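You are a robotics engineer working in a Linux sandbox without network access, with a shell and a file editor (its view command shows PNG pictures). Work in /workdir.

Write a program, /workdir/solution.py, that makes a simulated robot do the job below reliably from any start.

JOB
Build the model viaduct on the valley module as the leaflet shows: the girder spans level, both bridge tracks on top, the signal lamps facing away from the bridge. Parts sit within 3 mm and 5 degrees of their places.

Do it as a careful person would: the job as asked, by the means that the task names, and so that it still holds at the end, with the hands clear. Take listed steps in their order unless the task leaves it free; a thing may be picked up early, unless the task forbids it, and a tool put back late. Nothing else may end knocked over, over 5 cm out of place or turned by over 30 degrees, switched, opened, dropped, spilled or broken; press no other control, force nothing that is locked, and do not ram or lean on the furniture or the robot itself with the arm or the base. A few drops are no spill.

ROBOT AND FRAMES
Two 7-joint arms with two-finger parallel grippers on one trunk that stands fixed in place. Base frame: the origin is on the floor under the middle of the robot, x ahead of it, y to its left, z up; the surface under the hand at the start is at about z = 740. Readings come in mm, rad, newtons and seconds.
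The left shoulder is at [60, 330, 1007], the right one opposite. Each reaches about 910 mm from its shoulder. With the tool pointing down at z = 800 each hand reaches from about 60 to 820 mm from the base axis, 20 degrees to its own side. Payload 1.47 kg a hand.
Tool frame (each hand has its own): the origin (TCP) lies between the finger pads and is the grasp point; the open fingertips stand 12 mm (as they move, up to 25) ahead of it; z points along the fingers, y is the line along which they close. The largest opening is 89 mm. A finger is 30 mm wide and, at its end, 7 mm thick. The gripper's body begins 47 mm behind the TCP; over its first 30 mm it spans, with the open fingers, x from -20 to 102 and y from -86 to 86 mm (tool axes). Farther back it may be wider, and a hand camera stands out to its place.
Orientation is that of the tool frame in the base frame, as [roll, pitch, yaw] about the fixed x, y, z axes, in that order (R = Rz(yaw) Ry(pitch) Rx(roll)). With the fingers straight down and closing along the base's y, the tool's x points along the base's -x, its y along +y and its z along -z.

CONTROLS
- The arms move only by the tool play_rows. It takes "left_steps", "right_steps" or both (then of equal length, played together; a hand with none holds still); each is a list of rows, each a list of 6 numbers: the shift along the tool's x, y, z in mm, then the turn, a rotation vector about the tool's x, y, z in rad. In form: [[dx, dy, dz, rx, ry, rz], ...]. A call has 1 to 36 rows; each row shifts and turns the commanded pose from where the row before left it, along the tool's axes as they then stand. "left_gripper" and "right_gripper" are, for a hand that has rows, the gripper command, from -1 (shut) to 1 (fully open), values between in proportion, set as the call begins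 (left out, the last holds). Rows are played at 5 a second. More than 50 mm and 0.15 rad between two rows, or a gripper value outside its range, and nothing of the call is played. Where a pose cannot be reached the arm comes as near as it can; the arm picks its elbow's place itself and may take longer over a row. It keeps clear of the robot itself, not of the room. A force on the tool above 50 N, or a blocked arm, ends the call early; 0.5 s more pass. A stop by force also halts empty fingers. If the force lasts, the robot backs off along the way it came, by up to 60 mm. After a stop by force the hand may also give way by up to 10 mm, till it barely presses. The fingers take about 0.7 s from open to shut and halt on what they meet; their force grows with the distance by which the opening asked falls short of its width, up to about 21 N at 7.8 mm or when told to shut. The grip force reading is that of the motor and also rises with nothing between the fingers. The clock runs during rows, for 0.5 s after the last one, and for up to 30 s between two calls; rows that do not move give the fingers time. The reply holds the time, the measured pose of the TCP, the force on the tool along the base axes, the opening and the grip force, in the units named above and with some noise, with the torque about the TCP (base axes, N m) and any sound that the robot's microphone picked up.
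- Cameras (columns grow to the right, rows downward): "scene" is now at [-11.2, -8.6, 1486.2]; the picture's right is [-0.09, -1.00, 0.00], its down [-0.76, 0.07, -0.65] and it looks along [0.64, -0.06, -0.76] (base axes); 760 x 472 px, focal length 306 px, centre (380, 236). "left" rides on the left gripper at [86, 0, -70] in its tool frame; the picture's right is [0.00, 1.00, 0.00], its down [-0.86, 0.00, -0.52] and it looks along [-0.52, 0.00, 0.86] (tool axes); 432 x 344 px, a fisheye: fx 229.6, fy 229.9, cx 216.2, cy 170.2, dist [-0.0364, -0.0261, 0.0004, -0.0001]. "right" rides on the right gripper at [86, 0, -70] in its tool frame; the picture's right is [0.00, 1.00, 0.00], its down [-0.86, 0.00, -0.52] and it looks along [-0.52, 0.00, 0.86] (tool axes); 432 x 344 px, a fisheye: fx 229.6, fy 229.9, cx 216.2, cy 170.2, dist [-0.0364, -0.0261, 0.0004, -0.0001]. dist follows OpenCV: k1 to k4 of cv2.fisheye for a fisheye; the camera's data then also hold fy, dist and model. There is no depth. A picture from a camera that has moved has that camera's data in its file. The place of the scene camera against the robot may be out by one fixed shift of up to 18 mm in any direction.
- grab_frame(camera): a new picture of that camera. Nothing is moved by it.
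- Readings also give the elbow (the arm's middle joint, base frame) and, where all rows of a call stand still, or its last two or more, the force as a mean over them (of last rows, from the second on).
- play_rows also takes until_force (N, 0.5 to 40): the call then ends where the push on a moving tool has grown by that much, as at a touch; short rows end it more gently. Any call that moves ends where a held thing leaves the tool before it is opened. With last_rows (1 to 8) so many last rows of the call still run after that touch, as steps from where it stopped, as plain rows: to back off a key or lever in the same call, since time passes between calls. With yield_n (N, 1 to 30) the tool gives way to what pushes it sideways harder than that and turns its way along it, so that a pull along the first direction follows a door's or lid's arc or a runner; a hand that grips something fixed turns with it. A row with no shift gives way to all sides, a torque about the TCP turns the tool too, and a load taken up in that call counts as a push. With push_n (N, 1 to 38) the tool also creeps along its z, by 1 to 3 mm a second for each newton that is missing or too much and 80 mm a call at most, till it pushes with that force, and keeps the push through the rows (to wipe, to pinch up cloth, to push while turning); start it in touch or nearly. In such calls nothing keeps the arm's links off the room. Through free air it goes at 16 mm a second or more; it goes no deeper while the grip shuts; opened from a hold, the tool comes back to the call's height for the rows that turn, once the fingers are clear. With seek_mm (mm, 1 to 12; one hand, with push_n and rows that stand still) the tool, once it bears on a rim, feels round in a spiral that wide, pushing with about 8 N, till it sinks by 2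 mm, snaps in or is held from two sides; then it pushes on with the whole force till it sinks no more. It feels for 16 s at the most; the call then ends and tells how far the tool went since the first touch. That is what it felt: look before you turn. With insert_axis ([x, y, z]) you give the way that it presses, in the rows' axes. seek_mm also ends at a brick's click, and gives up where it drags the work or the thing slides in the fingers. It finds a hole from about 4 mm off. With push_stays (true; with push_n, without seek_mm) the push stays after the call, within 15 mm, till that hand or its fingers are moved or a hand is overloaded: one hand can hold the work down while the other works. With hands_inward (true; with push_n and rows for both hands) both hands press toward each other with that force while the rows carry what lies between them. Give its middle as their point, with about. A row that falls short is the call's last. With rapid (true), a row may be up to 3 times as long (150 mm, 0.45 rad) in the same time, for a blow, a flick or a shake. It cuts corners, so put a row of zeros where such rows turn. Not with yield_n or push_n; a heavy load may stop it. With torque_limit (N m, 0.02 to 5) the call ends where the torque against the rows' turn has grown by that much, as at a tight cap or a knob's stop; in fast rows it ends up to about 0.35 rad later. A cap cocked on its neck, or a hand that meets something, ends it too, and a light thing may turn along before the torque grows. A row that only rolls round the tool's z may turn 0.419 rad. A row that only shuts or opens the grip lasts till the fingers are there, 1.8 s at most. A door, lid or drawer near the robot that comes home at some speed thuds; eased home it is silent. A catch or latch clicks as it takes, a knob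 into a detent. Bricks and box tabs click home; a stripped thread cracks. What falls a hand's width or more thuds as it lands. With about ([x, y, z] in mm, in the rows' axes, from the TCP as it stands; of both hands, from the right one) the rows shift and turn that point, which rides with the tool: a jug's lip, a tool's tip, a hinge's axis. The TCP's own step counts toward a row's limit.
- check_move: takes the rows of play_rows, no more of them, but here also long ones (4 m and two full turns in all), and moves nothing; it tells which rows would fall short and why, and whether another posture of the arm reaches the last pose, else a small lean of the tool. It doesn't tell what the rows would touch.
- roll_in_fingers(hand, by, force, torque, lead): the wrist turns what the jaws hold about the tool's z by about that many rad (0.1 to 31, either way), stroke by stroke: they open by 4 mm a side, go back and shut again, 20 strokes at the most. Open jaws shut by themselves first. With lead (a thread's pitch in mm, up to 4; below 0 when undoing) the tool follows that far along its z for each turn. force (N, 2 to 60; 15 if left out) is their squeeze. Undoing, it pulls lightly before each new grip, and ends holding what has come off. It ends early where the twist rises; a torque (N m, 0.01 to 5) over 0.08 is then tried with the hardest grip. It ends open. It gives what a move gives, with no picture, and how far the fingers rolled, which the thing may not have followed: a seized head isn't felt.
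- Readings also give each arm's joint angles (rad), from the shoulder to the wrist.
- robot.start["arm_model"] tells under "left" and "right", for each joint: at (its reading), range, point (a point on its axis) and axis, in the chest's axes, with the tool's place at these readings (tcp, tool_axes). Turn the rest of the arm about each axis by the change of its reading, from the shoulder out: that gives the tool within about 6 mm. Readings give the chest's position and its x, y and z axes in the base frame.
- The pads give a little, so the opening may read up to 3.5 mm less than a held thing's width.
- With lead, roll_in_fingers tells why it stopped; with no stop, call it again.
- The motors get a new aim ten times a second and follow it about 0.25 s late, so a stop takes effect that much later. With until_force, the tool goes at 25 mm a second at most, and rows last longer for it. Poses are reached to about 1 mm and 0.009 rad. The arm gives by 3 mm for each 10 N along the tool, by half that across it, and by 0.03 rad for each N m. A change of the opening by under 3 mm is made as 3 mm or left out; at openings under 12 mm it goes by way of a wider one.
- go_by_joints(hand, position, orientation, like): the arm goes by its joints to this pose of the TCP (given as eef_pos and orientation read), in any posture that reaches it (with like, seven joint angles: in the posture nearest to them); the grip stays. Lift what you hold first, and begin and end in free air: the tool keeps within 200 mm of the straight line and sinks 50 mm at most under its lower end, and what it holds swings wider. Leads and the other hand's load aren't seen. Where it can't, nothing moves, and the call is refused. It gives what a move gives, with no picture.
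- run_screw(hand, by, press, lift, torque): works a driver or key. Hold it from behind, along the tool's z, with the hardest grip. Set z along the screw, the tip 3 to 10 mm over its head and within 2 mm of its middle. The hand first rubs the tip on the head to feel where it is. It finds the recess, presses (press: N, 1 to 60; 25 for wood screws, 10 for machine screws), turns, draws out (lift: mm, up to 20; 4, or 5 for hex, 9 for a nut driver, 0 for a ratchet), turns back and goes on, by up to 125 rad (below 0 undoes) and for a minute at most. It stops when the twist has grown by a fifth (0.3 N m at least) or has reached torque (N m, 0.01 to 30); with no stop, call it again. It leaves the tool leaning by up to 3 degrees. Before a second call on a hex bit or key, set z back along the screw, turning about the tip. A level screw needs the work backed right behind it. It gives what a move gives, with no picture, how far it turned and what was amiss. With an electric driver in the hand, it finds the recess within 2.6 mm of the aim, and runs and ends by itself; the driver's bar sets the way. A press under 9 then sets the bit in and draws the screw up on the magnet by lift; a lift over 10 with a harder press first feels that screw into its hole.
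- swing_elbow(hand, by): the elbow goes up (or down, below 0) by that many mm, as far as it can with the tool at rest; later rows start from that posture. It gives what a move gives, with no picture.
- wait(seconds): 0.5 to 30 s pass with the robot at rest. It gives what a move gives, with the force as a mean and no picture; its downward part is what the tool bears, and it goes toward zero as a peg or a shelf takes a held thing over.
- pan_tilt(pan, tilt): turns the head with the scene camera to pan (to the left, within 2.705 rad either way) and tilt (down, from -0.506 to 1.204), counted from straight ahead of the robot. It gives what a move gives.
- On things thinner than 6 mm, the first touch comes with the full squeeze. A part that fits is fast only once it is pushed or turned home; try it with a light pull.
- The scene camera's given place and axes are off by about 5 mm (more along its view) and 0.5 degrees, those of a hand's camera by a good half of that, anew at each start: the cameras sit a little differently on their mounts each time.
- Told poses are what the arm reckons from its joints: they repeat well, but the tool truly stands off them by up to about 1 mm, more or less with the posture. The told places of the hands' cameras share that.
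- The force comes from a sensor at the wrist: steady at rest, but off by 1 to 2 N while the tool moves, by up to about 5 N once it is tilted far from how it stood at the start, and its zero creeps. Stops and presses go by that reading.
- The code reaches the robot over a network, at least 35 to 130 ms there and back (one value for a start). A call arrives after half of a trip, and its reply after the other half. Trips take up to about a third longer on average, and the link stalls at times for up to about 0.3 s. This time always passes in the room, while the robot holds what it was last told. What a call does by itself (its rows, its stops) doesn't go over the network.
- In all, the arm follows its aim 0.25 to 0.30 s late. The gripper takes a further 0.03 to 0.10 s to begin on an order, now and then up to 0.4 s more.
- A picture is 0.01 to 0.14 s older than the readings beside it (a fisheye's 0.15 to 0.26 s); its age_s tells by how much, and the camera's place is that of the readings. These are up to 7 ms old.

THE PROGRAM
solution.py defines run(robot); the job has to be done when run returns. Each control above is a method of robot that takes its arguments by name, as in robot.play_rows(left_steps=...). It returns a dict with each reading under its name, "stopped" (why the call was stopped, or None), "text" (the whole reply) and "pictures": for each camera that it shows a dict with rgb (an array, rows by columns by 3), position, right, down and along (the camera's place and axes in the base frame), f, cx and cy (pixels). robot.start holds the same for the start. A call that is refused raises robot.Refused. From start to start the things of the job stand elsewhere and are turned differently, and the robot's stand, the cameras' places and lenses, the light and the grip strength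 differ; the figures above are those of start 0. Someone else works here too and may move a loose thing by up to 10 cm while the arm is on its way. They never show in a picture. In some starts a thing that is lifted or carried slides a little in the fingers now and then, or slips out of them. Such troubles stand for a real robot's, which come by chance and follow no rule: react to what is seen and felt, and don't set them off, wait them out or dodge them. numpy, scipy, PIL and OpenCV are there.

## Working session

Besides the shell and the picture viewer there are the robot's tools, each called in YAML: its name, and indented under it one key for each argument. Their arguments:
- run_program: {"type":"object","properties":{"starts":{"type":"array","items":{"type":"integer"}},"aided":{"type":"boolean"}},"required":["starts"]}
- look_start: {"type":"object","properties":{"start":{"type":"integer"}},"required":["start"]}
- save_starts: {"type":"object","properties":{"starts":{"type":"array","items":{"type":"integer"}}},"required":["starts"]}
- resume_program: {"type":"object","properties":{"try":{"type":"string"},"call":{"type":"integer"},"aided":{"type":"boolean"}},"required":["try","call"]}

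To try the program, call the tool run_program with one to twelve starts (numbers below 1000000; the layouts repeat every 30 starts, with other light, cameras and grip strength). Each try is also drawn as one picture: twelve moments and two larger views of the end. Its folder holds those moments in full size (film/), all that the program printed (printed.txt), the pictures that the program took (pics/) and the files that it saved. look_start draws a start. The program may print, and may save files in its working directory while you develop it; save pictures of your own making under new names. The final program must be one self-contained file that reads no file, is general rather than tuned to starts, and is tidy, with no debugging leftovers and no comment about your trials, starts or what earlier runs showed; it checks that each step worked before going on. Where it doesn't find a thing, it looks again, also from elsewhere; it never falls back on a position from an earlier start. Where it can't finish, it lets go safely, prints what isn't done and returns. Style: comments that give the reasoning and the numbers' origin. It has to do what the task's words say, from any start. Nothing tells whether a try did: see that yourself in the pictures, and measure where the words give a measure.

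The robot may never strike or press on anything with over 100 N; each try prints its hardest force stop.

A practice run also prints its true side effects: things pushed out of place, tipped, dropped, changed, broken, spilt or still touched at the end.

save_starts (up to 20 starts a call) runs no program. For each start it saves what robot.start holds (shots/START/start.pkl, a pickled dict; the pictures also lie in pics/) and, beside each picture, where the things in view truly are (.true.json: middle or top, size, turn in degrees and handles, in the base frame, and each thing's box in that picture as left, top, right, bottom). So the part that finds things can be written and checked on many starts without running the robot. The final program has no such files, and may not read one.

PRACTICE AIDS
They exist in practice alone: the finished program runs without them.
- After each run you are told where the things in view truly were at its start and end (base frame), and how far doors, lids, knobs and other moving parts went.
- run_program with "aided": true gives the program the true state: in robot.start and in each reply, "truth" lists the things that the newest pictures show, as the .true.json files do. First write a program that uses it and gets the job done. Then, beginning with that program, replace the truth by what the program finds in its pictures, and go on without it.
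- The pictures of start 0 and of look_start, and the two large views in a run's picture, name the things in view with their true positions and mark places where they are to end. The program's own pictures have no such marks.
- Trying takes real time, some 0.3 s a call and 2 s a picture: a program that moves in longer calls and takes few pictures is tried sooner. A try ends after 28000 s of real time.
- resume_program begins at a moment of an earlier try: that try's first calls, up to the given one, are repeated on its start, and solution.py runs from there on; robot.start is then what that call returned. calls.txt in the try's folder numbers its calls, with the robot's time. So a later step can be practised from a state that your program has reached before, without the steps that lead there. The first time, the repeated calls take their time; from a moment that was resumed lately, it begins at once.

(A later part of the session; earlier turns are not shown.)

run_program:
  starts: [11,12,13,14,15,16,17,18]
  aided: true

```text
start 11: the program ran to its end; ended at 961 s after 643 calls; force stops 0; side effects: none; picture: runs/019_start11/film.png
truly, at the start (base frame, mm): short stone pier middle [490.0, -243.0, 774.0], turned 38.0 degrees; tall stone pier middle [479.0, 242.0, 790.0], turned 116.0 degrees; medium stone pier middle [568.0, 338.0, 782.0], turned -124.0 degrees; stone abutment middle [677.0, 379.0, 770.0], turned -118.0 degrees; bridge track middle [437.0, 60.0, 745.0], turned -95.0 degrees; track signal middle [405.0, 213.0, 781.0], turned 177.0 degrees; stone abutment middle [541.0, -322.0, 770.0], turned -155.0 degrees; bridge track middle [424.0, -141.0, 745.0], turned -84.0 degrees; track signal middle [417.0, -286.0,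 781.0], turned -152.0 degrees; girder span middle [501.0, 138.0, 750.0], turned -93.0 degrees; girder span middle [499.0, 7.0, 750.0], turned -97.0 degrees; girder span middle [513.0, -97.0, 750.0], turned -93.0 degrees; girder span middle [460.0, -354.0, 750.0], turned 132.0 degrees; valley module middle [597.0, -40.0, 808.0], turned -90.0 degrees; wheelset middle [480.0, 374.0, 754.0], turned -90.0 degrees; green plug middle [428.0, -490.0, 746.0], turned -90.0 degrees
truly, at the end (base frame, mm): short stone pier middle [597.0, 48.0, 820.0], turned 90.0 degrees; tall stone pier middle [597.0, -40.0, 804.0], turned -90.0 degrees; medium stone pier middle [597.0, -128.0, 812.0], turned -90.0 degrees; stone abutment middle [597.0, 136.0, 842.0], turned 90.0 degrees; bridge track middle [597.0, 48.0, 868.0], turned -90.0 degrees; track signal middle [564.0, 169.0, 909.0], turned 90.0 degrees; stone abutment middle [597.0, -216.0, 842.0], turned -90.0 degrees; bridge track middle [597.0, -129.0, 868.0], turned -90.0 degrees; track signal middle [630.0, -249.0, 909.0], turned -90.0 degrees; girder span middle [597.0, 91.0, 858.0], turned -90.0 degrees; girder span middle [597.0, 4.0, 858.0], turned -90.0 degrees; girder span middle [597.0, -84.0, 858.0], turned -90.0 degrees; girder span middle [597.0, -172.0, 858.0], turned 90.0 degrees; green lead middle [314.0, -519.0, 743.0]; green plug middle [428.0, -490.0, 746.0], turned -90.0 degrees; green plug middle [428.0, -548.0, 746.0], turned -90.0 degrees
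a bridge track has been moved

start 12: the program ran to its end; ended at 983 s after 624 calls; force stops 0; side effects: none; picture: runs/019_start12/film.png
truly, at the start (base frame, mm): short stone pier middle [766.0, -332.0, 774.0], turned -37.0 degrees; tall stone pier middle [468.0, 248.0, 790.0], turned 39.0 degrees; medium stone pier middle [742.0, 276.0, 782.0], turned -81.0 degrees; stone abutment middle [661.0, 233.0, 770.0], turned 176.0 degrees; bridge track middle [463.0, 79.0, 745.0], turned -94.0 degrees; track signal middle [551.0, 165.0, 781.0], turned 171.0 degrees; stone abutment middle [512.0, -318.0, 770.0], turned -79.0 degrees; bridge track middle [462.0, -166.0, 745.0], turned -87.0 degrees; track signal middle [561.0, -177.0, 781.0], turned -167.0 degrees; girder span middle [553.0, 256.0, 750.0], turned 168.0 degrees; girder span middle [539.0, 21.0, 750.0], turned -73.0 degrees; girder span middle [520.0, -141.0, 750.0], turned -89.0 degrees; girder span middle [732.0, -417.0, 750.0], turned 119.0 degrees; green plug middle [478.0, -490.0, 746.0], turned -90.0 degrees; valley module middle [647.0, -40.0, 808.0], turned -90.0 degrees
truly, at the end (base frame, mm): short stone pier middle [647.0, 48.0, 820.0], turned -90.0 degrees; tall stone pier middle [647.0, -40.0, 804.0], turned 90.0 degrees; medium stone pier middle [647.0, -128.0, 812.0], turned -90.0 degrees; stone abutment middle [647.0, 136.0, 842.0], turned 90.0 degrees; bridge track middle [648.0, 49.0, 868.0], turned -90.0 degrees; track signal middle [614.0, 169.0, 909.0], turned 90.0 degrees; stone abutment middle [647.0, -216.0, 842.0], turned -90.0 degrees; bridge track middle [648.0, -129.0, 868.0], turned -90.0 degrees; track signal middle [680.0, -250.0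, 909.0], turned -90.0 degrees; girder span middle [647.0, 92.0, 858.0], turned 89.0 degrees; girder span middle [647.0, 4.0, 858.0], turned -90.0 degrees; girder span middle [647.0, -84.0, 858.0], turned -90.0 degrees; girder span middle [647.0, -172.0, 858.0], turned 90.0 degrees; green lead middle [364.0, -519.0, 743.0]; green plug middle [478.0, -490.0, 746.0], turned -90.0 degrees; green plug middle [478.0, -548.0, 746.0], turned -90.0 degrees
the abutment does not go in

start 13: the program ran to its end; ended at 399 s after 261 calls; force stops 0; side effects: none; picture: runs/019_start13/film.png
truly, at the start (base frame, mm): short stone pier middle [535.0, -304.0, 774.0], turned 67.0 degrees; tall stone pier middle [477.0, 209.0, 790.0], turned -156.0 degrees; medium stone pier middle [544.0, 237.0, 782.0], turned 10.0 degrees; stone abutment middle [663.0, 226.0, 770.0], turned -122.0 degrees; bridge track middle [418.0, 57.0, 745.0], turned -93.0 degrees; track signal middle [404.0, 200.0, 781.0], turned -173.0 degrees; stone abutment middle [498.0, -231.0, 770.0], turned 144.0 degrees; bridge track middle [430.0, -144.0, 745.0], turned -91.0 degrees; track signal middle [503.0, -353.0, 781.0], turned 153.0 degrees; girder span middle [481.0, 127.0, 750.0], turned 85.0 degrees; girder span middle [496.0, 9.0, 750.0], turned -92.0 degrees; girder span middle [508.0, -127.0, 750.0], turned -100.0 degrees; girder span middle [443.0, -379.0, 750.0], turned -59.0 degrees; green plug middle [428.0, -490.0, 746.0], turned -90.0 degrees; green plug middle [428.0, -548.0, 746.0], turned -90.0 degrees; green lead middle [314.0, -519.0, 743.0]
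truly, at the end (base frame, mm): short stone pier middle [535.0, -304.0, 774.0], turned 67.0 degrees; tall stone pier middle [477.0, 209.0, 790.0], turned -156.0 degrees; medium stone pier middle [544.0, 237.0, 782.0], turned 10.0 degrees; stone abutment middle [597.0, 135.0, 842.0], turned 90.0 degrees; bridge track middle [418.0, 57.0, 745.0], turned -93.0 degrees; track signal middle [404.0, 200.0, 781.0], turned -173.0 degrees; stone abutment middle [602.0, -144.0, 790.0], turned 90.0 degrees; bridge track middle [430.0, -144.0, 745.0], turned -91.0 degrees; track signal middle [503.0, -353.0, 781.0], turned 153.0 degrees; girder span middle [481.0, 127.0, 750.0], turned 85.0 degrees; girder span middle [496.0, 9.0, 750.0], turned -92.0 degrees; girder span middle [508.0, -127.0, 750.0], turned -100.0 degrees; girder span middle [443.0, -379.0, 750.0], turned -59.0 degrees; valley module middle [597.0, -40.0, 808.0], turned -90.0 degrees; viaduct leaflet middle [732.0, -40.0, 885.0], turned -90.0 degrees; wheelset middle [480.0, 461.0, 754.0], turned -90.0 degrees
the abutment did not stay where it was put
~~~~^^
  File "solution.py", line 1353, in survey
    raise RuntimeError('lost')
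RuntimeError: lost

start 14: the program ran to its end; ended at 1549 s after 1120 calls; force stops 0; side effects: vd abutment1 is still touched; picture: runs/019_start14/film.png
truly, at the start (base frame, mm): short stone pier middle [497.0, -385.0, 774.0], turned 49.0 degrees; tall stone pier middle [775.0, 241.0, 790.0], turned 58.0 degrees; medium stone pier middle [683.0, 332.0, 782.0], turned 34.0 degrees; stone abutment middle [476.0, 248.0, 770.0], turned 58.0 degrees; bridge track middle [465.0, 80.0, 745.0], turned 75.0 degrees; track signal middle [513.0, 200.0, 781.0], turned -162.0 degrees; stone abutment middle [702.0, -348.0, 770.0], turned 35.0 degrees; bridge track middle [475.0, -112.0, 745.0], turned 89.0 degrees; track signal middle [532.0, -311.0, 781.0], turned -169.0 degrees; girder span middle [589.0, 245.0, 750.0], turned -140.0 degrees; girder span middle [554.0, -6.0, 750.0], turned -74.0 degrees; girder span middle [540.0, -200.0, 750.0], turned -93.0 degrees; girder span middle [587.0, -367.0, 750.0], turned 168.0 degrees; valley module middle [647.0, -40.0, 808.0], turned -90.0 degrees; viaduct leaflet middle [782.0, -40.0, 885.0], turned -90.0 degrees; green plug middle [478.0, -490.0, 746.0], turned -90.0 degrees
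truly, at the end (base frame, mm): short stone pier middle [497.0, -385.0, 774.0], turned 49.0 degrees; tall stone pier middle [775.0, 241.0, 790.0], turned 58.0 degrees; medium stone pier middle [683.0, 332.0, 782.0], turned 34.0 degrees; stone abutment middle [647.0, 135.0, 842.0], turned 90.0 degrees; bridge track middle [465.0, 80.0, 745.0], turned 75.0 degrees; track signal middle [513.0, 200.0, 781.0], turned -162.0 degrees; stone abutment middle [330.0, 477.0, 1070.0], turned 90.0 degrees; bridge track middle [475.0, -112.0, 745.0], turned 89.0 degrees; track signal middle [532.0, -311.0, 781.0], turned -169.0 degrees; girder span middle [589.0, 245.0, 750.0], turned -140.0 degrees; girder span middle [554.0, -6.0, 750.0], turned -74.0 degrees; girder span middle [540.0, -200.0, 750.0], turned -93.0 degrees; girder span middle [587.0, -367.0, 750.0], turned 168.0 degrees; green lead middle [364.0, -519.0, 743.0]; green plug middle [478.0, -490.0, 746.0], turned -90.0 degrees; green plug middle [478.0, -548.0, 746.0], turned -90.0 degrees
the abutment did not stay where it was put
the abutment does not go in
the abutment does not go in
the abutment does not go in
the abutment does not go in
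the abutment does not go in
the abutment does not go in
the abutment does not go in
the abutment does not go in
the abutment does not go in
the abutment does not go in
the abutment does not go in
the abutment does not go in
the abutment does not go in
the abutment does not go in
the abutment does not go in
Not done: step 1, a abutment.
Not done: step 2, a abutment.
Not done: step 3, a short pier.
Not done: step 4, a tall pier.
Not done: step 5, a medium pier.
Not done: step 6, a girder span.
Not done: step 7, a girder span.
Not done: step 8, a girder span.
Not done: step 9, a girder span.
Not done: step 10, a bridge track.
Not done: step 11, a bridge track.
Not done: step 12, a signal.
Not done: step 13, a signal.

start 15: the program ran to its end; ended at 953 s after 631 calls; force stops 0; side effects: none; picture: runs/019_start15/film.png
truly, at the start (base frame, mm): short stone pier middle [549.0, -385.0, 774.0], turned 72.0 degrees; tall stone pier middle [798.0, 262.0, 790.0], turned -146.0 degrees; medium stone pier middle [691.0, 346.0, 782.0], turned -96.0 degrees; stone abutment middle [697.0, 221.0, 770.0], turned -76.0 degrees; bridge track middle [488.0, 72.0, 745.0], turned -82.0 degrees; track signal middle [526.0, 188.0, 781.0], turned 171.0 degrees; stone abutment middle [489.0, -369.0, 770.0], turned 64.0 degrees; bridge track middle [507.0, -150.0, 745.0], turned 101.0 degrees; track signal middle [611.0, -365.0, 781.0], turned -167.0 degrees; girder span middle [532.0, 277.0, 750.0], turned -82.0 degrees; girder span middle [558.0, 47.0, 750.0], turned -87.0 degrees; girder span middle [562.0, -303.0, 750.0], turned -97.0 degrees; girder span middle [735.0, -331.0, 750.0], turned 43.0 degrees; valley module middle [647.0, -40.0, 808.0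], turned -90.0 degrees; green plug middle [478.0, -490.0, 746.0], turned -90.0 degrees
truly, at the end (base frame, mm): short stone pier middle [647.0, 47.0, 820.0], turned 90.0 degrees; tall stone pier middle [647.0, -40.0, 804.0], turned -90.0 degrees; medium stone pier middle [647.0, -128.0, 812.0], turned -90.0 degrees; stone abutment middle [647.0, 135.0, 842.0], turned 90.0 degrees; bridge track middle [647.0, 48.0, 868.0], turned -90.0 degrees; track signal middle [614.0, 169.0, 909.0], turned 90.0 degrees; stone abutment middle [647.0, -216.0, 842.0], turned -90.0 degrees; bridge track middle [647.0, -129.0, 868.0], turned 90.0 degrees; track signal middle [680.0, -249.0, 909.0], turned -90.0 degrees; girder span middle [647.0, 91.0, 858.0], turned -90.0 degrees; girder span middle [647.0, 4.0, 858.0], turned -90.0 degrees; girder span middle [647.0, -84.0, 858.0], turned -90.0 degrees; girder span middle [647.0, -172.0, 858.0], turned 90.0 degrees; green lead middle [364.0, -519.0, 743.0]; green plug middle [478.0, -490.0, 746.0], turned -90.0 degrees; green plug middle [478.0, -548.0, 746.0], turned -90.0 degrees
the girder span has been moved

start 16: the program ran to its end; ended at 2056 s after 1408 calls; force stops 0; side effects: none; picture: runs/019_start16/film.png
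truly, at the start (base frame, mm): short stone pier middle [522.0, -241.0, 774.0], turned 164.0 degrees; tall stone pier middle [712.0, 296.0, 790.0], turned -76.0 degrees; medium stone pier middle [532.0, 103.0, 782.0], turned -136.0 degrees; stone abutment middle [644.0, 189.0, 770.0], turned -110.0 degrees; bridge track middle [474.0, 28.0, 745.0], turned -91.0 degrees; track signal middle [590.0, 170.0, 781.0], turned 179.0 degrees; stone abutment middle [485.0, -442.0, 770.0], turned -76.0 degrees; bridge track middle [466.0, -179.0, 745.0], turned -91.0 degrees; track signal middle [495.0, -307.0, 781.0], turned -179.0 degrees; girder span middle [531.0, 189.0, 750.0], turned 93.0 degrees; girder span middle [559.0, -15.0, 750.0], turned -81.0 degrees; girder span middle [564.0, -131.0, 750.0], turned -93.0 degrees; girder span middle [647.0, -398.0, 750.0], turned -124.0 degrees; green plug middle [478.0, -540.0, 746.0], turned -90.0 degrees; green lead middle [364.0, -569.0, 743.0]; green plug middle [478.0, -598.0, 746.0], turned -90.0 degrees
truly, at the end (base frame, mm): short stone pier middle [647.0, -3.0, 820.0], turned 90.0 degrees; tall stone pier middle [647.0, -91.0, 804.0], turned -90.0 degrees; medium stone pier middle [647.0, -178.0, 812.0], turned -90.0 degrees; stone abutment middle [647.0, 86.0, 842.0], turned 91.0 degrees; bridge track middle [548.0, 91.0, 745.0], turned -92.0 degrees; track signal middle [590.0, 170.0, 781.0], turned 179.0 degrees; stone abutment middle [647.0, -266.0, 842.0], turned -91.0 degrees; bridge track middle [648.0, -2.0, 868.0], turned -90.0 degrees; track signal middle [495.0, -307.0, 781.0], turned -179.0 degrees; girder span middle [647.0, 41.0, 858.0], turned 90.0 degrees; girder span middle [647.0, -46.0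, 858.0], turned -90.0 degrees; girder span middle [647.0, -134.0, 858.0], turned -90.0 degrees; girder span middle [647.0, -223.0, 858.0], turned -90.0 degrees; green lead middle [364.0, -569.0, 743.0]; green plug middle [478.0, -540.0, 746.0], turned -90.0 degrees; wheelset middle [530.0, 456.0, 754.0], turned -90.0 degrees
lifting the girder span: stopped in row 7 (right hand): the held thing left the tool; the commanded pose is now the measured one
the bridge track has been moved
no bridge track lies within reach
no bridge track lies within reach
no bridge track lies within reach
no bridge track lies within reach
no bridge track lies within reach
no bridge track lies within reach
no bridge track lies within reach
no bridge track lies within reach
no bridge track lies within reach
no bridge track lies within reach
no bridge track lies within reach
no bridge track lies within reach
no bridge track lies within reach
no bridge track lies within reach
Not done: step 11, a bridge track.
Not done: step 12, a signal.
Not done: step 13, a signal.

start 17: the program ran to its end; ended at 257 s after 194 calls; force stops 0; side effects: none; picture: runs/019_start17/film.png
truly, at the start (base frame, mm): short stone pier middle [425.0, -384.0, 774.0], turned 61.0 degrees; tall stone pier middle [567.0, 191.0, 790.0], turned -108.0 degrees; medium stone pier middle [665.0, 187.0, 782.0], turned -81.0 degrees; stone abutment middle [444.0, 264.0, 770.0], turned 32.0 degrees; bridge track middle [409.0, 5.0, 745.0], turned -88.0 degrees; track signal middle [509.0, 171.0, 781.0], turned 173.0 degrees; stone abutment middle [713.0, -376.0, 770.0], turned 6.0 degrees; bridge track middle [416.0, -205.0, 745.0], turned 81.0 degrees; track signal middle [496.0, -384.0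, 781.0], turned 162.0 degrees; girder span middle [470.0, 75.0, 750.0], turned -79.0 degrees; girder span middle [510.0, -40.0, 750.0], turned -81.0 degrees; girder span middle [484.0, -184.0, 750.0], turned -77.0 degrees; girder span middle [645.0, -414.0, 750.0], turned 123.0 degrees; green plug middle [428.0, -540.0, 746.0], turned -90.0 degrees; green plug middle [428.0, -598.0, 746.0], turned -90.0 degrees; green lead middle [314.0, -569.0, 743.0]
truly, at the end (base frame, mm): short stone pier middle [425.0, -384.0, 774.0], turned 61.0 degrees; tall stone pier middle [567.0, 191.0, 790.0], turned -108.0 degrees; medium stone pier middle [665.0, 187.0, 782.0], turned -81.0 degrees; stone abutment middle [597.0, 85.0, 842.0], turned 90.0 degrees; bridge track middle [409.0, 5.0, 745.0], turned -88.0 degrees; track signal middle [509.0, 171.0, 781.0], turned 173.0 degrees; stone abutment middle [455.0, 49.0, 756.0], turned -112.0 degrees; bridge track middle [416.0, -205.0, 745.0], turned 81.0 degrees; track signal middle [496.0, -384.0, 781.0], turned 162.0 degrees; girder span middle [471.0, 102.0, 750.0], turned -83.0 degrees; girder span middle [510.0, -40.0, 750.0], turned -81.0 degrees; girder span middle [484.0, -184.0, 750.0], turned -77.0 degrees; girder span middle [645.0, -414.0, 750.0], turned 123.0 degrees; green lead middle [314.0, -569.0, 743.0]; green plug middle [428.0, -540.0, 746.0], turned -90.0 degrees; wheelset middle [480.0, 456.0, 754.0], turned -90.0 degrees
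a girder span has been moved
a girder span has been moved
a girder span has been moved
a girder span has been moved
a girder span has been moved
a girder span has been moved
a girder span has been moved
a girder span has been moved
a girder span has been moved
a girder span has been moved
a girder span has been moved
a girder span has been moved
a girder span has been moved
a girder span has been moved
a girder span has been moved
the abutment slipped out of the fingers
Not done: step 2, a abutment.
Not done: step 3, a short pier.
Not done: step 4, a tall pier.
Not done: step 5, a medium pier.
Not done: step 6, a girder span.
Not done: step 7, a girder span.
Not done: step 8, a girder span.
Not done: step 9, a girder span.
Not done: step 10, a bridge track.
Not done: step 11, a bridge track.
Not done: step 12, a signal.
Not done: step 13, a signal.

start 18: the program ran to its end; ended at 811 s after 548 calls; force stops 0; side effects: none; picture: runs/019_start18/film.png
truly, at the start (base frame, mm): short stone pier middle [483.0, -426.0, 774.0], turned -82.0 degrees; tall stone pier middle [677.0, 130.0, 790.0], turned -99.0 degrees; medium stone pier middle [616.0, 164.0, 782.0], turned -89.0 degrees; stone abutment middle [513.0, 160.0, 770.0], turned -145.0 degrees; bridge track middle [472.0, -50.0, 745.0], turned -84.0 degrees; track signal middle [566.0, 163.0, 781.0], turned 162.0 degrees; stone abutment middle [677.0, -432.0, 770.0], turned 167.0 degrees; bridge track middle [478.0, -249.0, 745.0], turned -98.0 degrees; track signal middle [553.0, -430.0, 781.0], turned -170.0 degrees; girder span middle [744.0, 195.0, 750.0], turned 162.0 degrees; girder span middle [544.0, -11.0, 750.0], turned 82.0 degrees; girder span middle [551.0,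 -175.0, 750.0], turned -97.0 degrees; girder span middle [547.0, -333.0, 750.0], turned -87.0 degrees; valley module middle [647.0, -140.0, 808.0], turned -90.0 degrees; wheelset middle [530.0, 274.0, 754.0], turned -90.0 degrees; viaduct leaflet middle [782.0, -140.0, 885.0], turned -90.0 degrees
truly, at the end (base frame, mm): short stone pier middle [647.0, -53.0, 820.0], turned -90.0 degrees; tall stone pier middle [647.0, -140.0, 804.0], turned -90.0 degrees; medium stone pier middle [647.0, -228.0, 812.0], turned -90.0 degrees; stone abutment middle [647.0, 36.0, 842.0], turned 90.0 degrees; bridge track middle [647.0, -51.0, 868.0], turned -90.0 degrees; track signal middle [614.0, 68.0, 909.0], turned 91.0 degrees; stone abutment middle [647.0, -316.0, 842.0], turned -90.0 degrees; bridge track middle [647.0, -229.0, 868.0], turned -90.0 degrees; track signal middle [680.0, -349.0, 909.0], turned -91.0 degrees; girder span middle [647.0, -8.0, 858.0], turned 90.0 degrees; girder span middle [647.0, -96.0, 858.0], turned 90.0 degrees; girder span middle [647.0, -184.0, 858.0], turned -90.0 degrees; girder span middle [647.0, -272.0, 858.0], turned -90.0 degrees; green lead middle [364.0, -619.0, 743.0]; green plug middle [478.0, -590.0, 746.0], turned -90.0 degrees; wheelset middle [530.0, 406.0, 754.0], turned -90.0 degrees
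```

```bash
cd /workdir && ls && wc -l src/*.py && cat src/a_geom.py src/b_shapes.py src/c_view.py
```

```text
ba.py
ba0.pkl
cal0.pkl
dev.py
dims.py
dims_fing.py
dims_mod.py
dims_parts.py
fin.py
held.pkl
kin.py
lay.py
lib0.py
me.py
mk.py
notes.py
o0
o1
pics
runs
sh.py
shots
solution.py
src
src_v1
start0
stats.py
t1.py
t10.py
t11.py
t12.py
t13.py
t2.py
t3.py
t4.py
t5.py
t6.py
t7.py
t8.py
t9.py
tr.py
v
vz.py
x_collect.py
x_dev.py
x_lat.py
x_wall.py
  188 src/a_geom.py
  195 src/b_shapes.py
  133 src/c_view.py
  103 src/d_room.py
  157 src/e_move.py
  226 src/f_find.py
  189 src/g_plan.py
  183 src/h_look.py
  226 src/i_job.py
 1600 total
import collections
import functools
import itertools

import cv2
import numpy as np
from scipy.spatial.transform import Rotation


# ---------------------------------------------------------------- rigid poses (4 x 4, mm)

def pose(shift=(0, 0, 0), turn=(0, 0, 0)):
    """A pose from a shift and a rotation vector."""
    T = np.eye(4)
    T[:3, :3] = cv2.Rodrigues(np.array(turn, float))[0]
    T[:3, 3] = shift
    return T


def pose_along(origin, axes):
    """A pose from its origin and its three axes, which may be rounded."""
    return pose(origin, Rotation.from_matrix(np.transpose(axes)).as_rotvec())


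def turn_x(degrees):
    return pose(turn=(np.radians(degrees), 0, 0))


def turn_y(degrees):
    return pose(turn=(0, np.radians(degrees), 0))


def turn_z(degrees):
    return pose(turn=(0, 0, np.radians(degrees)))


def inv(T):
    out = np.eye(4)
    out[:3, :3] = T[:3, :3].T
    out[:3, 3] = -T[:3, :3].T @ T[:3, 3]
    return out


def apply(T, points):
    return np.asarray(points) @ T[:3, :3].T + T[:3, 3]


def shifted(T, shift):
    """T moved along the base's axes."""
    return pose(shift) @ T


def nudged(T, twist):
    """T moved by a shift and a rotation vector along its own axes."""
    return T @ pose(twist[:3], twist[3:6])


def turn_of(T):
    return Rotation.from_matrix(T[:3, :3]).as_rotvec()


def gap(A, B):
    """How far two poses are apart, in mm and degrees."""
    D = inv(A) @ B
    return np.linalg.norm(D[:3, 3]), np.degrees(np.linalg.norm(turn_of(D)))


def unit(v):
    return v / np.linalg.norm(v, axis=-1, keepdims=True)


# ---------------------------------------------------------------- shapes made of convex blocks

FACES = ((0, 1, 3, 2), (4, 5, 7, 6), (0, 1, 5, 4), (2, 3, 7, 6), (0, 2, 6, 4), (1, 3, 7, 5))


def block(x, y, z, top_x=None, top_y=None):
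    """The eight corners of a box, or of a tapered one if its top has other limits."""
    x, y = [(-a, a) if np.isscalar(a) else a for a in (x, y)]
    top_x, top_y = [low if a is None else (-a, a) if np.isscalar(a) else a for a, low in ((top_x, x), (top_y, y))]
    return np.array([((x, top_x)[k][i], (y, top_y)[k][j], z[k]) for i, j, k in itertools.product((0, 1), repeat=3)], float)


def ring(x, y, z):
    """The four sides of a level rectangle."""
    c = block(x, y, (z, z))[[0, 2, 6, 4]]
    return list(zip(c, np.roll(c, 1, axis=0)))


def spread(length, spacing):
    """Evenly spread fractions of a length, clear of its ends."""
    n = max(1, round(length / spacing))
    return (np.arange(n) + 0.5) / n


class Solid:
    """A union of convex blocks, for telling what it hides and how near things come to it."""

    def __init__(self, blocks):
        self.blocks = np.array(blocks, float)
        faces = self.blocks[:, FACES]
        normals = unit(np.cross(faces[:, :, 2] - faces[:, :, 0], faces[:, :, 3] - faces[:, :, 1]))
        outward = faces.mean(2) - self.blocks.mean(1)[:, None]
        self.normals = normals * np.sign((normals * outward).sum(-1))[..., None]
        self.offsets = (self.normals * faces.mean(2)).sum(-1)

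    def heights(self, points):
        """How far points lie outside each face of each block: faces by blocks by points."""
        flat = self.normals.transpose(1, 0, 2).reshape(-1, 3) @ np.transpose(points) - self.offsets.T.reshape(-1, 1)
        return flat.reshape(6, len(self.blocks), -1)

    def distance(self, points):
        """Distance from the surface, below 0 inside; off a corner it errs on the near side."""
        return self.heights(points).max(0).min(0)

    def hides(self, eye, points, grow):
        """Whether the lines from the eye to the points pass through the solid grown by so many mm."""
        start, end = self.heights([eye]) - grow, self.heights(points) - grow
        with np.errstate(divide='ignore', invalid='ignore'):
            cross = start / (start - end)
        enter = np.where(start > 0, np.where(end < 0, cross, 2), 0).max(0)
        leave = np.where((start <= 0) & (end > 0), cross, 1).min(0)
        return (enter < leave).any(0)

    def skin(self, spacing):
        """Points on the open surface, with their normals, the areas they stand for and their blocks."""
        rows = []
        for b, corners in enumerate(self.blocks):
            for face, normal in zip(corners[FACES, :], self.normals[b]):
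                a, c = np.linalg.norm(face[1] - face[0]), np.linalg.norm(face[3] - face[0])
                s, t = [g.reshape(-1, 1) for g in np.meshgrid(spread(a, spacing), spread(c, spacing))]
                points = (face[0] * (1 - s) + face[1] * s) * (1 - t) + (face[3] * (1 - s) + face[2] * s) * t
                rows.append(np.c_[points, np.tile([*normal, a * c / len(s), b], (len(s), 1))])
        rows = np.concatenate(rows)
        rows = rows[self.distance(rows[:, :3] + 0.3 * rows[:, 3:6]) > 0.1]
        return rows[:, :3], rows[:, 3:6], rows[:, 6], rows[:, 7].astype(int)

    def cloud(self, spacing):
        """Points on the faces, edges and corners, for testing clearance."""
        points = [self.skin(spacing)[0], self.blocks.reshape(-1, 3)]
        for corners in self.blocks:
            for i, j, _, _ in EDGES:
                points.append(corners[i] + np.outer(spread(np.linalg.norm(corners[j] - corners[i]), spacing),
                                                    corners[j] - corners[i]))
        points = np.concatenate(points)
        return points[self.distance(points) > -0.2]


# Each edge of a block: its two corners and the two faces that meet there.
EDGES = [(*sorted(set(FACES[a]) & set(FACES[b])), a, b)
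         for a, b in itertools.combinations(range(6), 2) if set(FACES[a]) & set(FACES[b])]


class Shape(Solid):
    """A solid with short pieces of the edges that a camera can make out on it.

    Of the blocks listed in `sharp` every open edge counts, of those in `outlined` only what is an
    outline from the eye (dark or thin things show no inner edges); `lines` are further edges.
    """

    def __init__(self, blocks, sharp=(), outlined=(), lines=(), spacing=4.0):
        super().__init__(blocks)
        rows = []

        def add(a, b, first, second, outline):
            length = np.linalg.norm(b - a)
            for s in spread(length, spacing):
                rows.append([*(a + s * (b - a)), *((b - a) / length * min(length, spacing)), *first, *second, outline])

        for b in (*sharp, *outlined):
            for i, j, first, second in EDGES:
                add(self.blocks[b, i], self.blocks[b, j], self.normals[b, first], self.normals[b, second], b in outlined)
        if rows:
            # An edge against which another block lies, on either of its faces, is not open.
            r = np.array(rows)
            across = 0.3 * (r[:, 6:9] - r[:, 9:12])
            rows = list(r[(self.distance(r[:, :3] + across) > 0) & (self.distance(r[:, :3] - across) > 0)])
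        for a, b in lines:
            add(np.array(a, float), np.array(b, float), (0, 0, 0), (0, 0, 0), False)
        rows = np.array(rows)
        self.points, self.pieces = rows[:, :3], rows[:, 3:6]
        self.sides, self.outline_only = rows[:, 6:12].reshape(-1, 2, 3), rows[:, 12] > 0

    def facing(self, eye):
        """Which pieces of edge the shape itself lets an eye see."""
        toward = (self.sides * (eye - self.points)[:, None]).sum(-1)
        seen = (toward.max(1) >= 0) & (~self.outline_only | (toward.min(1) < 0))
        return seen & ~self.hides(eye, self.points, -0.25)


# ---------------------------------------------------------------- the kit, the bench and the gripper
# All sizes were measured in hand camera pictures. A part's frame lies in the middle of its
# underside with z up; its x runs along the bridge once it is built in.

TABLE = 740.0


def mirrored(blocks):
    """The blocks and their images across y = 0."""
    return [*blocks, *(b[[2, 3, 0, 1, 6, 7, 4, 5]] * (1, -1, 1) for b in blocks)]


def pin(x, z):
    return block((x - 1.8, x + 1.8), 1.8, (z, z + 5.5))


def pier_shape(height):
    """A foot, a tapered shaft and a cap with two pins, one for each span."""
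    cap = height - 6
    return Shape([block(10, 19, (0, 10)), block(10, 19, (10, cap - 4), 8, 16), block(12, 19, (cap - 4, cap)),
                  pin(-6.4, cap), pin(6.4, cap)], sharp=(0, 1, 2), outlined=(3, 4))


def abutment_shape():
    """A foot and a body with one pin; its back wall, at +x, carries a stub of track."""
    return Shape([block(10, 19, (0, 10)), block(12, 19, (10, 36)), block((0.7, 12), 19, (36, 55.7)),
                  pin(-6.3, 36), block((2.5, 11), 15.4, (55.7, 58.5))], sharp=(0, 1, 2), outlined=(3,), spacing=3.0)


def span_shape():
    """A trough between two girders, with a hole at each end of its floor."""
    around = np.linspace(0, 2 * np.pi, 7)
    rims = [np.c_[x + 2.6 * np.cos(around), 2.6 * np.sin(around), np.full(7, 3.0)] for x in (-37.4, 37.4)]
    return Shape([block(43.3, 10.9, (0, 3)), *mirrored([block(43.3, (10.9, 14), (0, 20))])], sharp=(0, 1, 2),
                 lines=[pair for rim in rims for pair in zip(rim, rim[1:])], spacing=3.0)


def track_shape():
    """A keel that drops between the girders, 27 sleepers and two rails."""
    sleepers = [block((x - 1.5, x + 1.5), 15.4, (4.7, 7.3)) for x in 6.52 * np.arange(-13, 14)]
    blocks = [block(87.9, 9.9, (0, 4.7)), *sleepers, *mirrored([block(87.9, (8.1, 9.4), (7.3, 9.8))])]
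    return Shape(blocks, outlined=range(len(blocks)), spacing=5.0)


def signal_shape():
    """A base, a mast and a flat head whose two lamps face +x."""
    lamps = [block((4, 6.4), 3, (z - 3, z + 3)) for z in (58, 70)]
    return Shape([block(8, 6, (0, 17)), block(1.3, 1.3, (17, 81)), block((2.3, 4), 6.9, (50, 78)), *lamps],
                 sharp=(0,), outlined=(1, 2, 3, 4), spacing=3.0)


# The module's frame: x away from the robot, y along the bridge to the left, z up from the table.
GROUND = ((228, 128), (191, 128), (191, 72), (160.5, 72), (103.5, 46), (73, 46), (15.5, 14), (-14, 14),
          (-20, 8.5), (-52, 8.5), (-73, 30), (-103.5, 30), (-160.5, 72), (-191, 72), (-191, 128), (-228, 128))
STONE_SOCKETS = ((0, 176, 72), (0, 88, 46), (0, 0, 14), (0, -88, 30), (0, -176, 72))
SIGNAL_SOCKETS = ((-33, 209, 128), (33, -209, 128))


def module_shape():
    blocks, lines = [], ring(50, 228, 0)
    for (y0, z0), (y1, z1) in zip(GROUND, GROUND[1:]):
        lines += [((x, y0, z0), (x, y1, z1)) for x in (-50, 50)]
        if y0 != y1:
            blocks.append(block(50, (y1, y0), (0, z0)))
            blocks[-1][[1, 5], 2] = z1
    lines += [((-50, y, 128), (50, y, 128)) for y in (-228, -191, 191, 228)]
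    lines += [((x, y, 0), (x, y, 128)) for x in (-50, 50) for y in (-228, 228)]
    # Each socket is a rim: its outer and inner half sizes, its height and that of its inner edge.
    for sockets, outer, inner, top, lip in ((STONE_SOCKETS, (23.6, 14.6), (19.5, 10.4), 9, 7.8),
                                            (SIGNAL_SOCKETS, (9.5, 11.5), (6.4, 8.4), 8, 7.3)):
        walls = [*mirrored([block(outer[0], (inner[1], outer[1]), (0, lip))]),
                 block((inner[0], outer[0]), outer[1], (0, lip)), block((-outer[0], -inner[0]), outer[1], (0, lip))]
        for at in sockets:
            blocks += [wall + at for wall in walls]
            lines += [(a + at, b + at) for a, b in ring(*outer, 0) + ring(*outer, top) + ring(*inner, lip)]
    return Shape(blocks, lines=lines)


MODULE = module_shape()

# What stands round the module on the bench, in the module's frame: the wall, the leaflet on its
# leaning stand, and the other kits to the left and the right with their own leaflets.
BENCH = [block((203, 400), 900, (0, 900)), block((62, 210), 213, (0, 293), top_x=(156, 210)),
         block((-145, -80), (396, 900), (0, 30)), block((-215, 45), (425, 900), (0, 30)),
         block((-215, 210), (600, 900), (0, 100)), block((80, 210), (525, 900), (0, 320)),
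         block((-215, 210), (-900, -440), (0, 25)), block((-105, 210), (-900, -440), (0, 100)),
         block((55, 210), (-900, -445), (0, 320))]
TABLE_TOP = ((-215, 203), (-400, 440))


X, Y, Z = np.eye(3)

# A pair of faces to grip a part by: the closing line, the width there, the point where the pads
# should bear, how far the fingertips go below that, how much less good it is than the best pair,
# and a turn about that point by which the hand comes in askew.
Faces = collections.namedtuple('Faces', 'across width bearing depth cost skew', defaults=(0, np.eye(4)))


def askew(faces):
    """Close by the wall the hand fits only when turned a little; the pads then swivel the part."""
    return [faces._replace(cost=faces.cost + abs(degrees) / 5, skew=turn_z(degrees)) for degrees in (0, -12, 12, -24, 24)]


UPRIGHT = [np.eye(4)]
ON_END, ON_SIDE, OVERTURNED = [turn_y(90), turn_y(-90)], [turn_x(90), turn_x(-90)], [turn_x(180)]


class Kind:
    """A kind of part.

    `pauses` are the heights over its seat at which it is lined up anew: about 5 mm above where it
    enters between its neighbours and above where it enters the seat itself. `turns` are the turns
    about z that leave it the same. `rests` are the ways it can lie on the table, by the number of
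    moves that it takes to right it. `rough` is its shape as seen from afar.
    """

    def __init__(self, name, shape, faces, pauses, turns=(0, 180), rests=(UPRIGHT, ON_END + ON_SIDE), rough=None):
        self.name, self.shape, self.faces, self.pauses, self.turns, self.rests = name, shape, faces, pauses, turns, rests
        self.rough = rough or shape
        self.corners = shape.blocks.reshape(-1, 3)
        self.low, self.high = self.corners.min(0), self.corners.max(0)
        self.middle = (self.low + self.high) / 2
        self.hull = Solid([block(*zip(self.low, self.high))])
        self.cloud = self.hull.cloud(5.0)


def pier_kind(name, height):
    # Only the cap has parallel sides; with the tips 17 mm under its middle, it lies well within the pads.
    cap = (0, 0, height - 8)
    return Kind(name, pier_shape(height), [Faces(Y, 38, cap, 17), Faces(X, 24, cap, 17, 0.3), *askew(Faces(X, 24, cap, 10, 1.5))], (15,))


SHORT, MEDIUM, TALL = pier_kind('short pier', 68), pier_kind('medium pier', 84), pier_kind('tall pier', 100)
# The bank stands 3 mm behind an abutment, so the 30 mm wide pads sit toward its front. A high grip
# on its back wall gets it out from between other things.
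ABUTMENT = Kind('abutment', abutment_shape(),
                [Faces(Y, 38, (-4, 0, 30), 14), Faces(Y, 38, (-8, 0, 30), 14, 0.3), Faces(X, 24, (0, 0, 26), 12, 0.6),
                 *askew(Faces(Y, 38, (6, 0, 46), 10, 1.5)), Faces(X, 11.3, (6.4, 0, 50), 7, 1.5)], (15,), (0,))
# Close by the module there is room only to pinch a span's outer girder, leaning away from the module.
# On its side it is gripped from floor to girders and stood on end, and from there it is laid down upright.
SPAN = Kind('girder span', span_shape(),
            [*[Faces(Y, 28, (x, 0, 12), 9.5, abs(x) / 30) for x in (0, -10, 10, -25, 25)],
             *[Faces(Z, 20, (x, 0, 10), 11, abs(x) / 30) for x in (0, -20, 20)],
             *[Faces(Y, 3.1, (x, 12.45 * side, 13), 8 - skew / 8, 1.2 + skew / 20 + abs(x) / 30, turn_x(-skew * side))
               for x in (0, -20, 20) for side in (1, -1) for skew in (0, 10, 20)]], (30, 12), rests=(UPRIGHT, ON_END, ON_SIDE + OVERTURNED))
TRACK = Kind('bridge track', track_shape(), [Faces(Y, 30.8, (x, 0, 6), 4.5, abs(x) / 15) for x in (0, -26, 26)], (16,), rests=(UPRIGHT, OVERTURNED),
             rough=Shape([block(87.9, 9.9, (0, 8))], outlined=(0,), lines=[((x, -10, 6), (x, 10, 6)) for x in (-87.9, 87.9)] * 3))
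SIGNAL = Kind('signal', signal_shape(),
              [Faces(Y, 14, (3, 0, 64), 16), Faces(X, 7.7, (2.5, 0, 66), 11, 1.5), *[Faces(way, 2.6, (0, 0, 35), 6, 2) for way in (X, Y)]], (14,), (0,))

# The leaflet's steps in their order: what goes where in the module's frame, and how it is turned.
STEPS = [(ABUTMENT, STONE_SOCKETS[0], 90), (ABUTMENT, STONE_SOCKETS[4], -90),
         (SHORT, STONE_SOCKETS[1], 90), (TALL, STONE_SOCKETS[2], 90), (MEDIUM, STONE_SOCKETS[3], 90),
         *[(SPAN, (0, y, 108), 90) for y in (132, 44, -44, -132)],
         (TRACK, (0, 88.2, 123.3), 90), (TRACK, (0, -88.2, 123.3), 90),
         (SIGNAL, SIGNAL_SOCKETS[0], 90), (SIGNAL, SIGNAL_SOCKETS[1], -90)]

# The tool pointing straight down with its camera on the robot's side, and that camera on the tool.
DOWN = turn_y(180)
MOUNT = pose((86, 0, -70)) @ turn_y(-31.1) @ turn_z(90)


def fingertip(opening):
    """How far the fingertips stand ahead of the TCP: they swing on links 55 mm long."""
    return np.sqrt(55 ** 2 - (opening / 2 - 9) ** 2) - 30


@functools.lru_cache(None)
def gripper(opening):
    """The hand as a solid in the tool's frame."""
    y, tip = opening / 2, fingertip(opening)
    knuckle, knuckle_z = np.interp(opening, (0, 30, 60, 89), (54, 66, 77, 86)), np.interp(opening, (30, 89), (-47, -68))
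    finger = [block(15, (y, y + 7), (tip - 42, tip)),
              block(9, (y, y + 12.5), (tip - 36, tip - 13)),
              block(12, (y + 2, y + 35), (tip - 60, tip - 33), top_y=(y + 2, y + 20)),
              block(16, (5, knuckle), (knuckle_z - 1, tip - 58), top_y=(y, y + 36)),
              block(16, (5, knuckle), (-95, knuckle_z))]
    return Solid([*mirrored(finger),
                  block(38, 45, (-155, -47), 21, 53),                           # the palm
                  block((-55, -20), 19, (-120, -80)),                           # its plug
                  block(52, 52, (-290, -155))])                                 # the wrist


CAMERA_BOX = Solid([block((73, 113), 14, (-103, -64)), block((30, 100), 14, (-128, -95))])


@functools.lru_cache(None)
def gripper_cloud(opening, up_to=-np.inf):
    """Points over the hand from its tips up to a tool's z: close on the fingers, sparse farther up."""
    hand = gripper(opening)
    near, far = hand.cloud(3.0), hand.cloud(9.0)
    points = np.concatenate([near[near[:, 2] > -25], far[far[:, 2] <= -25], CAMERA_BOX.cloud(7.0)])
    return points[points[:, 2] > up_to]


# ---------------------------------------------------------------- pictures and edge fitting

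class View:
    """One picture with its camera's lens and place."""

    def __init__(self, picture):
        self.rgb = picture['rgb'].astype(np.float32)
        self.focal = np.array([picture['f'], picture.get('fy', picture['f'])])
        self.centre = np.array([picture['cx'], picture['cy']])
        self.dist = picture.get('dist') if picture.get('model') == 'fisheye' else None
        self.told = pose_along(picture['position'], [picture['right'], picture['down'], picture['along']])
        self.place = self.told
        self.in_front = []      # the robot's own solids with their poses
        smooth = cv2.GaussianBlur(self.rgb, (0, 0), 0.6)
        self.slopes = [cv2.Scharr(smooth, -1, dx, 1 - dx) / 32 for dx in (1, 0)]
        # Most of a picture is plain, so the lower slopes in its middle tell its grain.
        self.grain = max(0.5, np.percentile(np.linalg.norm(self.slopes[0][40:-60, 90:-90], axis=2), 30))

    def pixels(self, points):
        """Where points given in the camera's axes lie in the picture."""
        side, depth = points[..., :2], points[..., 2:]
        if self.dist is None:
            return self.centre + self.focal * side / np.maximum(depth, 1.0)
        radius = np.hypot(side[..., :1], side[..., 1:]) + 1e-9
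        angle = np.arctan2(radius, depth)
        bent = np.minimum(angle, 1.2) ** 2
        k = self.dist
        return self.centre + self.focal * side * (angle / radius * (1 + bent * (k[0] + bent * (k[1] + bent * (k[2] + bent * k[3])))))

    def project(self, points):
        return self.pixels(apply(inv(self.place), points))

    def covers(self, pixels, margin=4):
        """Whether pixels lie in the picture; a fisheye's goes black 222 px from its centre."""
        inside = ((pixels > margin) & (pixels < np.array(self.rgb.shape[1::-1]) - 1 - margin)).all(-1)
        if self.dist is not None:
            inside &= np.linalg.norm(pixels - self.centre, axis=-1) < 212 - margin
        return inside

    def sees(self, points, others=()):
        """Whether points lie in the picture with none of the robot or the other solids before them."""
        seen = self.covers(self.project(points))
        for (solid, where), grow in [(s, 1.5) for s in self.in_front] + [(s, -0.25) for s in others]:
            if seen.any():
                back = inv(where)
                seen[seen] = ~solid.hides(apply(back, self.place[:3, 3]), apply(back, points[seen]), grow)
        return seen


def sample(image, pixels):
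    """Reads an image between its pixels."""
    flat = np.asarray(pixels, np.float32).reshape(-1, 2)
    grid = np.resize(flat, (-(-len(flat) // 512), 512, 2))     # remap takes rows of under 32767
    values = cv2.remap(image, grid, None, cv2.INTER_LINEAR, borderMode=cv2.BORDER_REPLICATE)
    return values.reshape(-1, *image.shape[2:])[:len(flat)].reshape(*np.shape(pixels)[:-1], *image.shape[2:])


class Sighting:
    """The edges of one shape in one picture. `relative` turns fit parameters into its pose in the camera's axes."""

    def __init__(self, view, shape, where, relative, others=(), keep=None):
        self.view, self.relative = view, relative
        seen = shape.facing(apply(inv(where), view.place[:3, 3]))
        if keep is not None:
            seen &= keep
        seen[seen] = view.sees(apply(where, shape.points[seen]), others)
        self.points, self.pieces = shape.points[seen], shape.pieces[seen]

    def pixels(self, x, points=None):
        return self.view.pixels(apply(self.relative(x), self.points if points is None else points))

    def contrast(self, x, steps):
        """The change of colour across each piece at steps along its normal, in units of the grain."""
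        at = self.pixels(x)
        along = self.pixels(x, self.points + self.pieces / 2) - self.pixels(x, self.points - self.pieces / 2)
        normal = unit(along[:, ::-1] * (1, -1) + 1e-9)
        grid = (at[:, None, None] + normal[:, None, None] * steps[:, None, None]
                + along[:, None, None] * np.array([-1 / 3, 0, 1 / 3])[:, None])
        across = sum(sample(self.view.slopes[i], grid).mean(2) * normal[:, i, None, None] for i in (0, 1))
        return at, normal, np.linalg.norm(across, axis=-1) / self.view.grain

    def match(self, x, reach):
        """For each piece the likeliest edge within reach: its normal, its line's offset and a weight."""
        steps = np.arange(-reach - 0.5, reach + 0.75, 0.5)
        at, normal, strength = self.contrast(x, steps)
        before, middle, after = strength[:, :-2], strength[:, 1:-1], strength[:, 2:]
        peaks = np.sqrt(middle) * ((middle >= before) & (middle > after))
        best = np.argmax(peaks * np.exp(-(steps[1:-1] / reach) ** 2), axis=1)
        pick = np.arange(len(at)), best
        offset = steps[1:-1][best] + 0.25 * (before - after)[pick] / np.minimum((before - 2 * middle + after)[pick], -1e-6)
        power = peaks[pick] ** 8
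        # Grain alone gives peaks of about 1.5, so the weight is a half at 3.
        return normal, (at * normal).sum(1) + np.clip(offset, -reach, reach), power / (power + 3.0 ** 4)

    def support(self, x):
        """For each piece how well an edge in the picture bears it out, from 0 to 1."""
        if not len(self.points):
            return np.zeros(0)
        normal, line, weight = self.match(x, 1.5)
        return weight * np.exp(-((self.pixels(x) * normal).sum(1) - line) ** 2 / 1.5)


def fit(sightings, doubt, reaches, start=None):
    """Finds the parameters that lay the shapes' edges on the pictures' edges.

    Each parameter is expected within its `doubt` of zero. Edges are sought within each of the
    `reaches` (px) in turn. Returns the parameters and the mean support.
    """
    doubt = np.array(doubt, float)
    x = np.zeros(len(doubt)) if start is None else np.array(start, float)
    sightings = [s for s in sightings if len(s.points)]
    if not sightings:
        return x, 0.5
    for reach in reaches:
        matches = [s.match(x, reach) for s in sightings]
        weight = np.concatenate([m[2] for m in matches])

        def misses(at):
            return np.concatenate([(s.pixels(at) * m[0]).sum(1) - m[1] for s, m in zip(sightings, matches)])

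        miss = misses(x)
        slope = np.transpose([(misses(x + d) - miss) / 1e-3 for d in np.diag(doubt * 1e-3)])
        step = np.zeros(len(x))
        for _ in range(4):
            # Neighbouring pieces err alike, so each counts as good to 0.7 px though it reads finer.
            w = weight / (1 + ((miss + slope @ step) / (0.4 * reach)) ** 2) ** 2 / 0.7 ** 2
            normal = slope.T @ (slope * w[:, None]) + np.eye(len(x))
            step = -np.linalg.solve(normal, slope.T @ (w * miss) + x / doubt)
        x = x + step * doubt
    # A few pieces fit anywhere by chance, so ten that tell nothing are counted in.
    return x, np.concatenate([s.support(x) for s in sightings] + [np.full(10, 0.5)]).mean()
```

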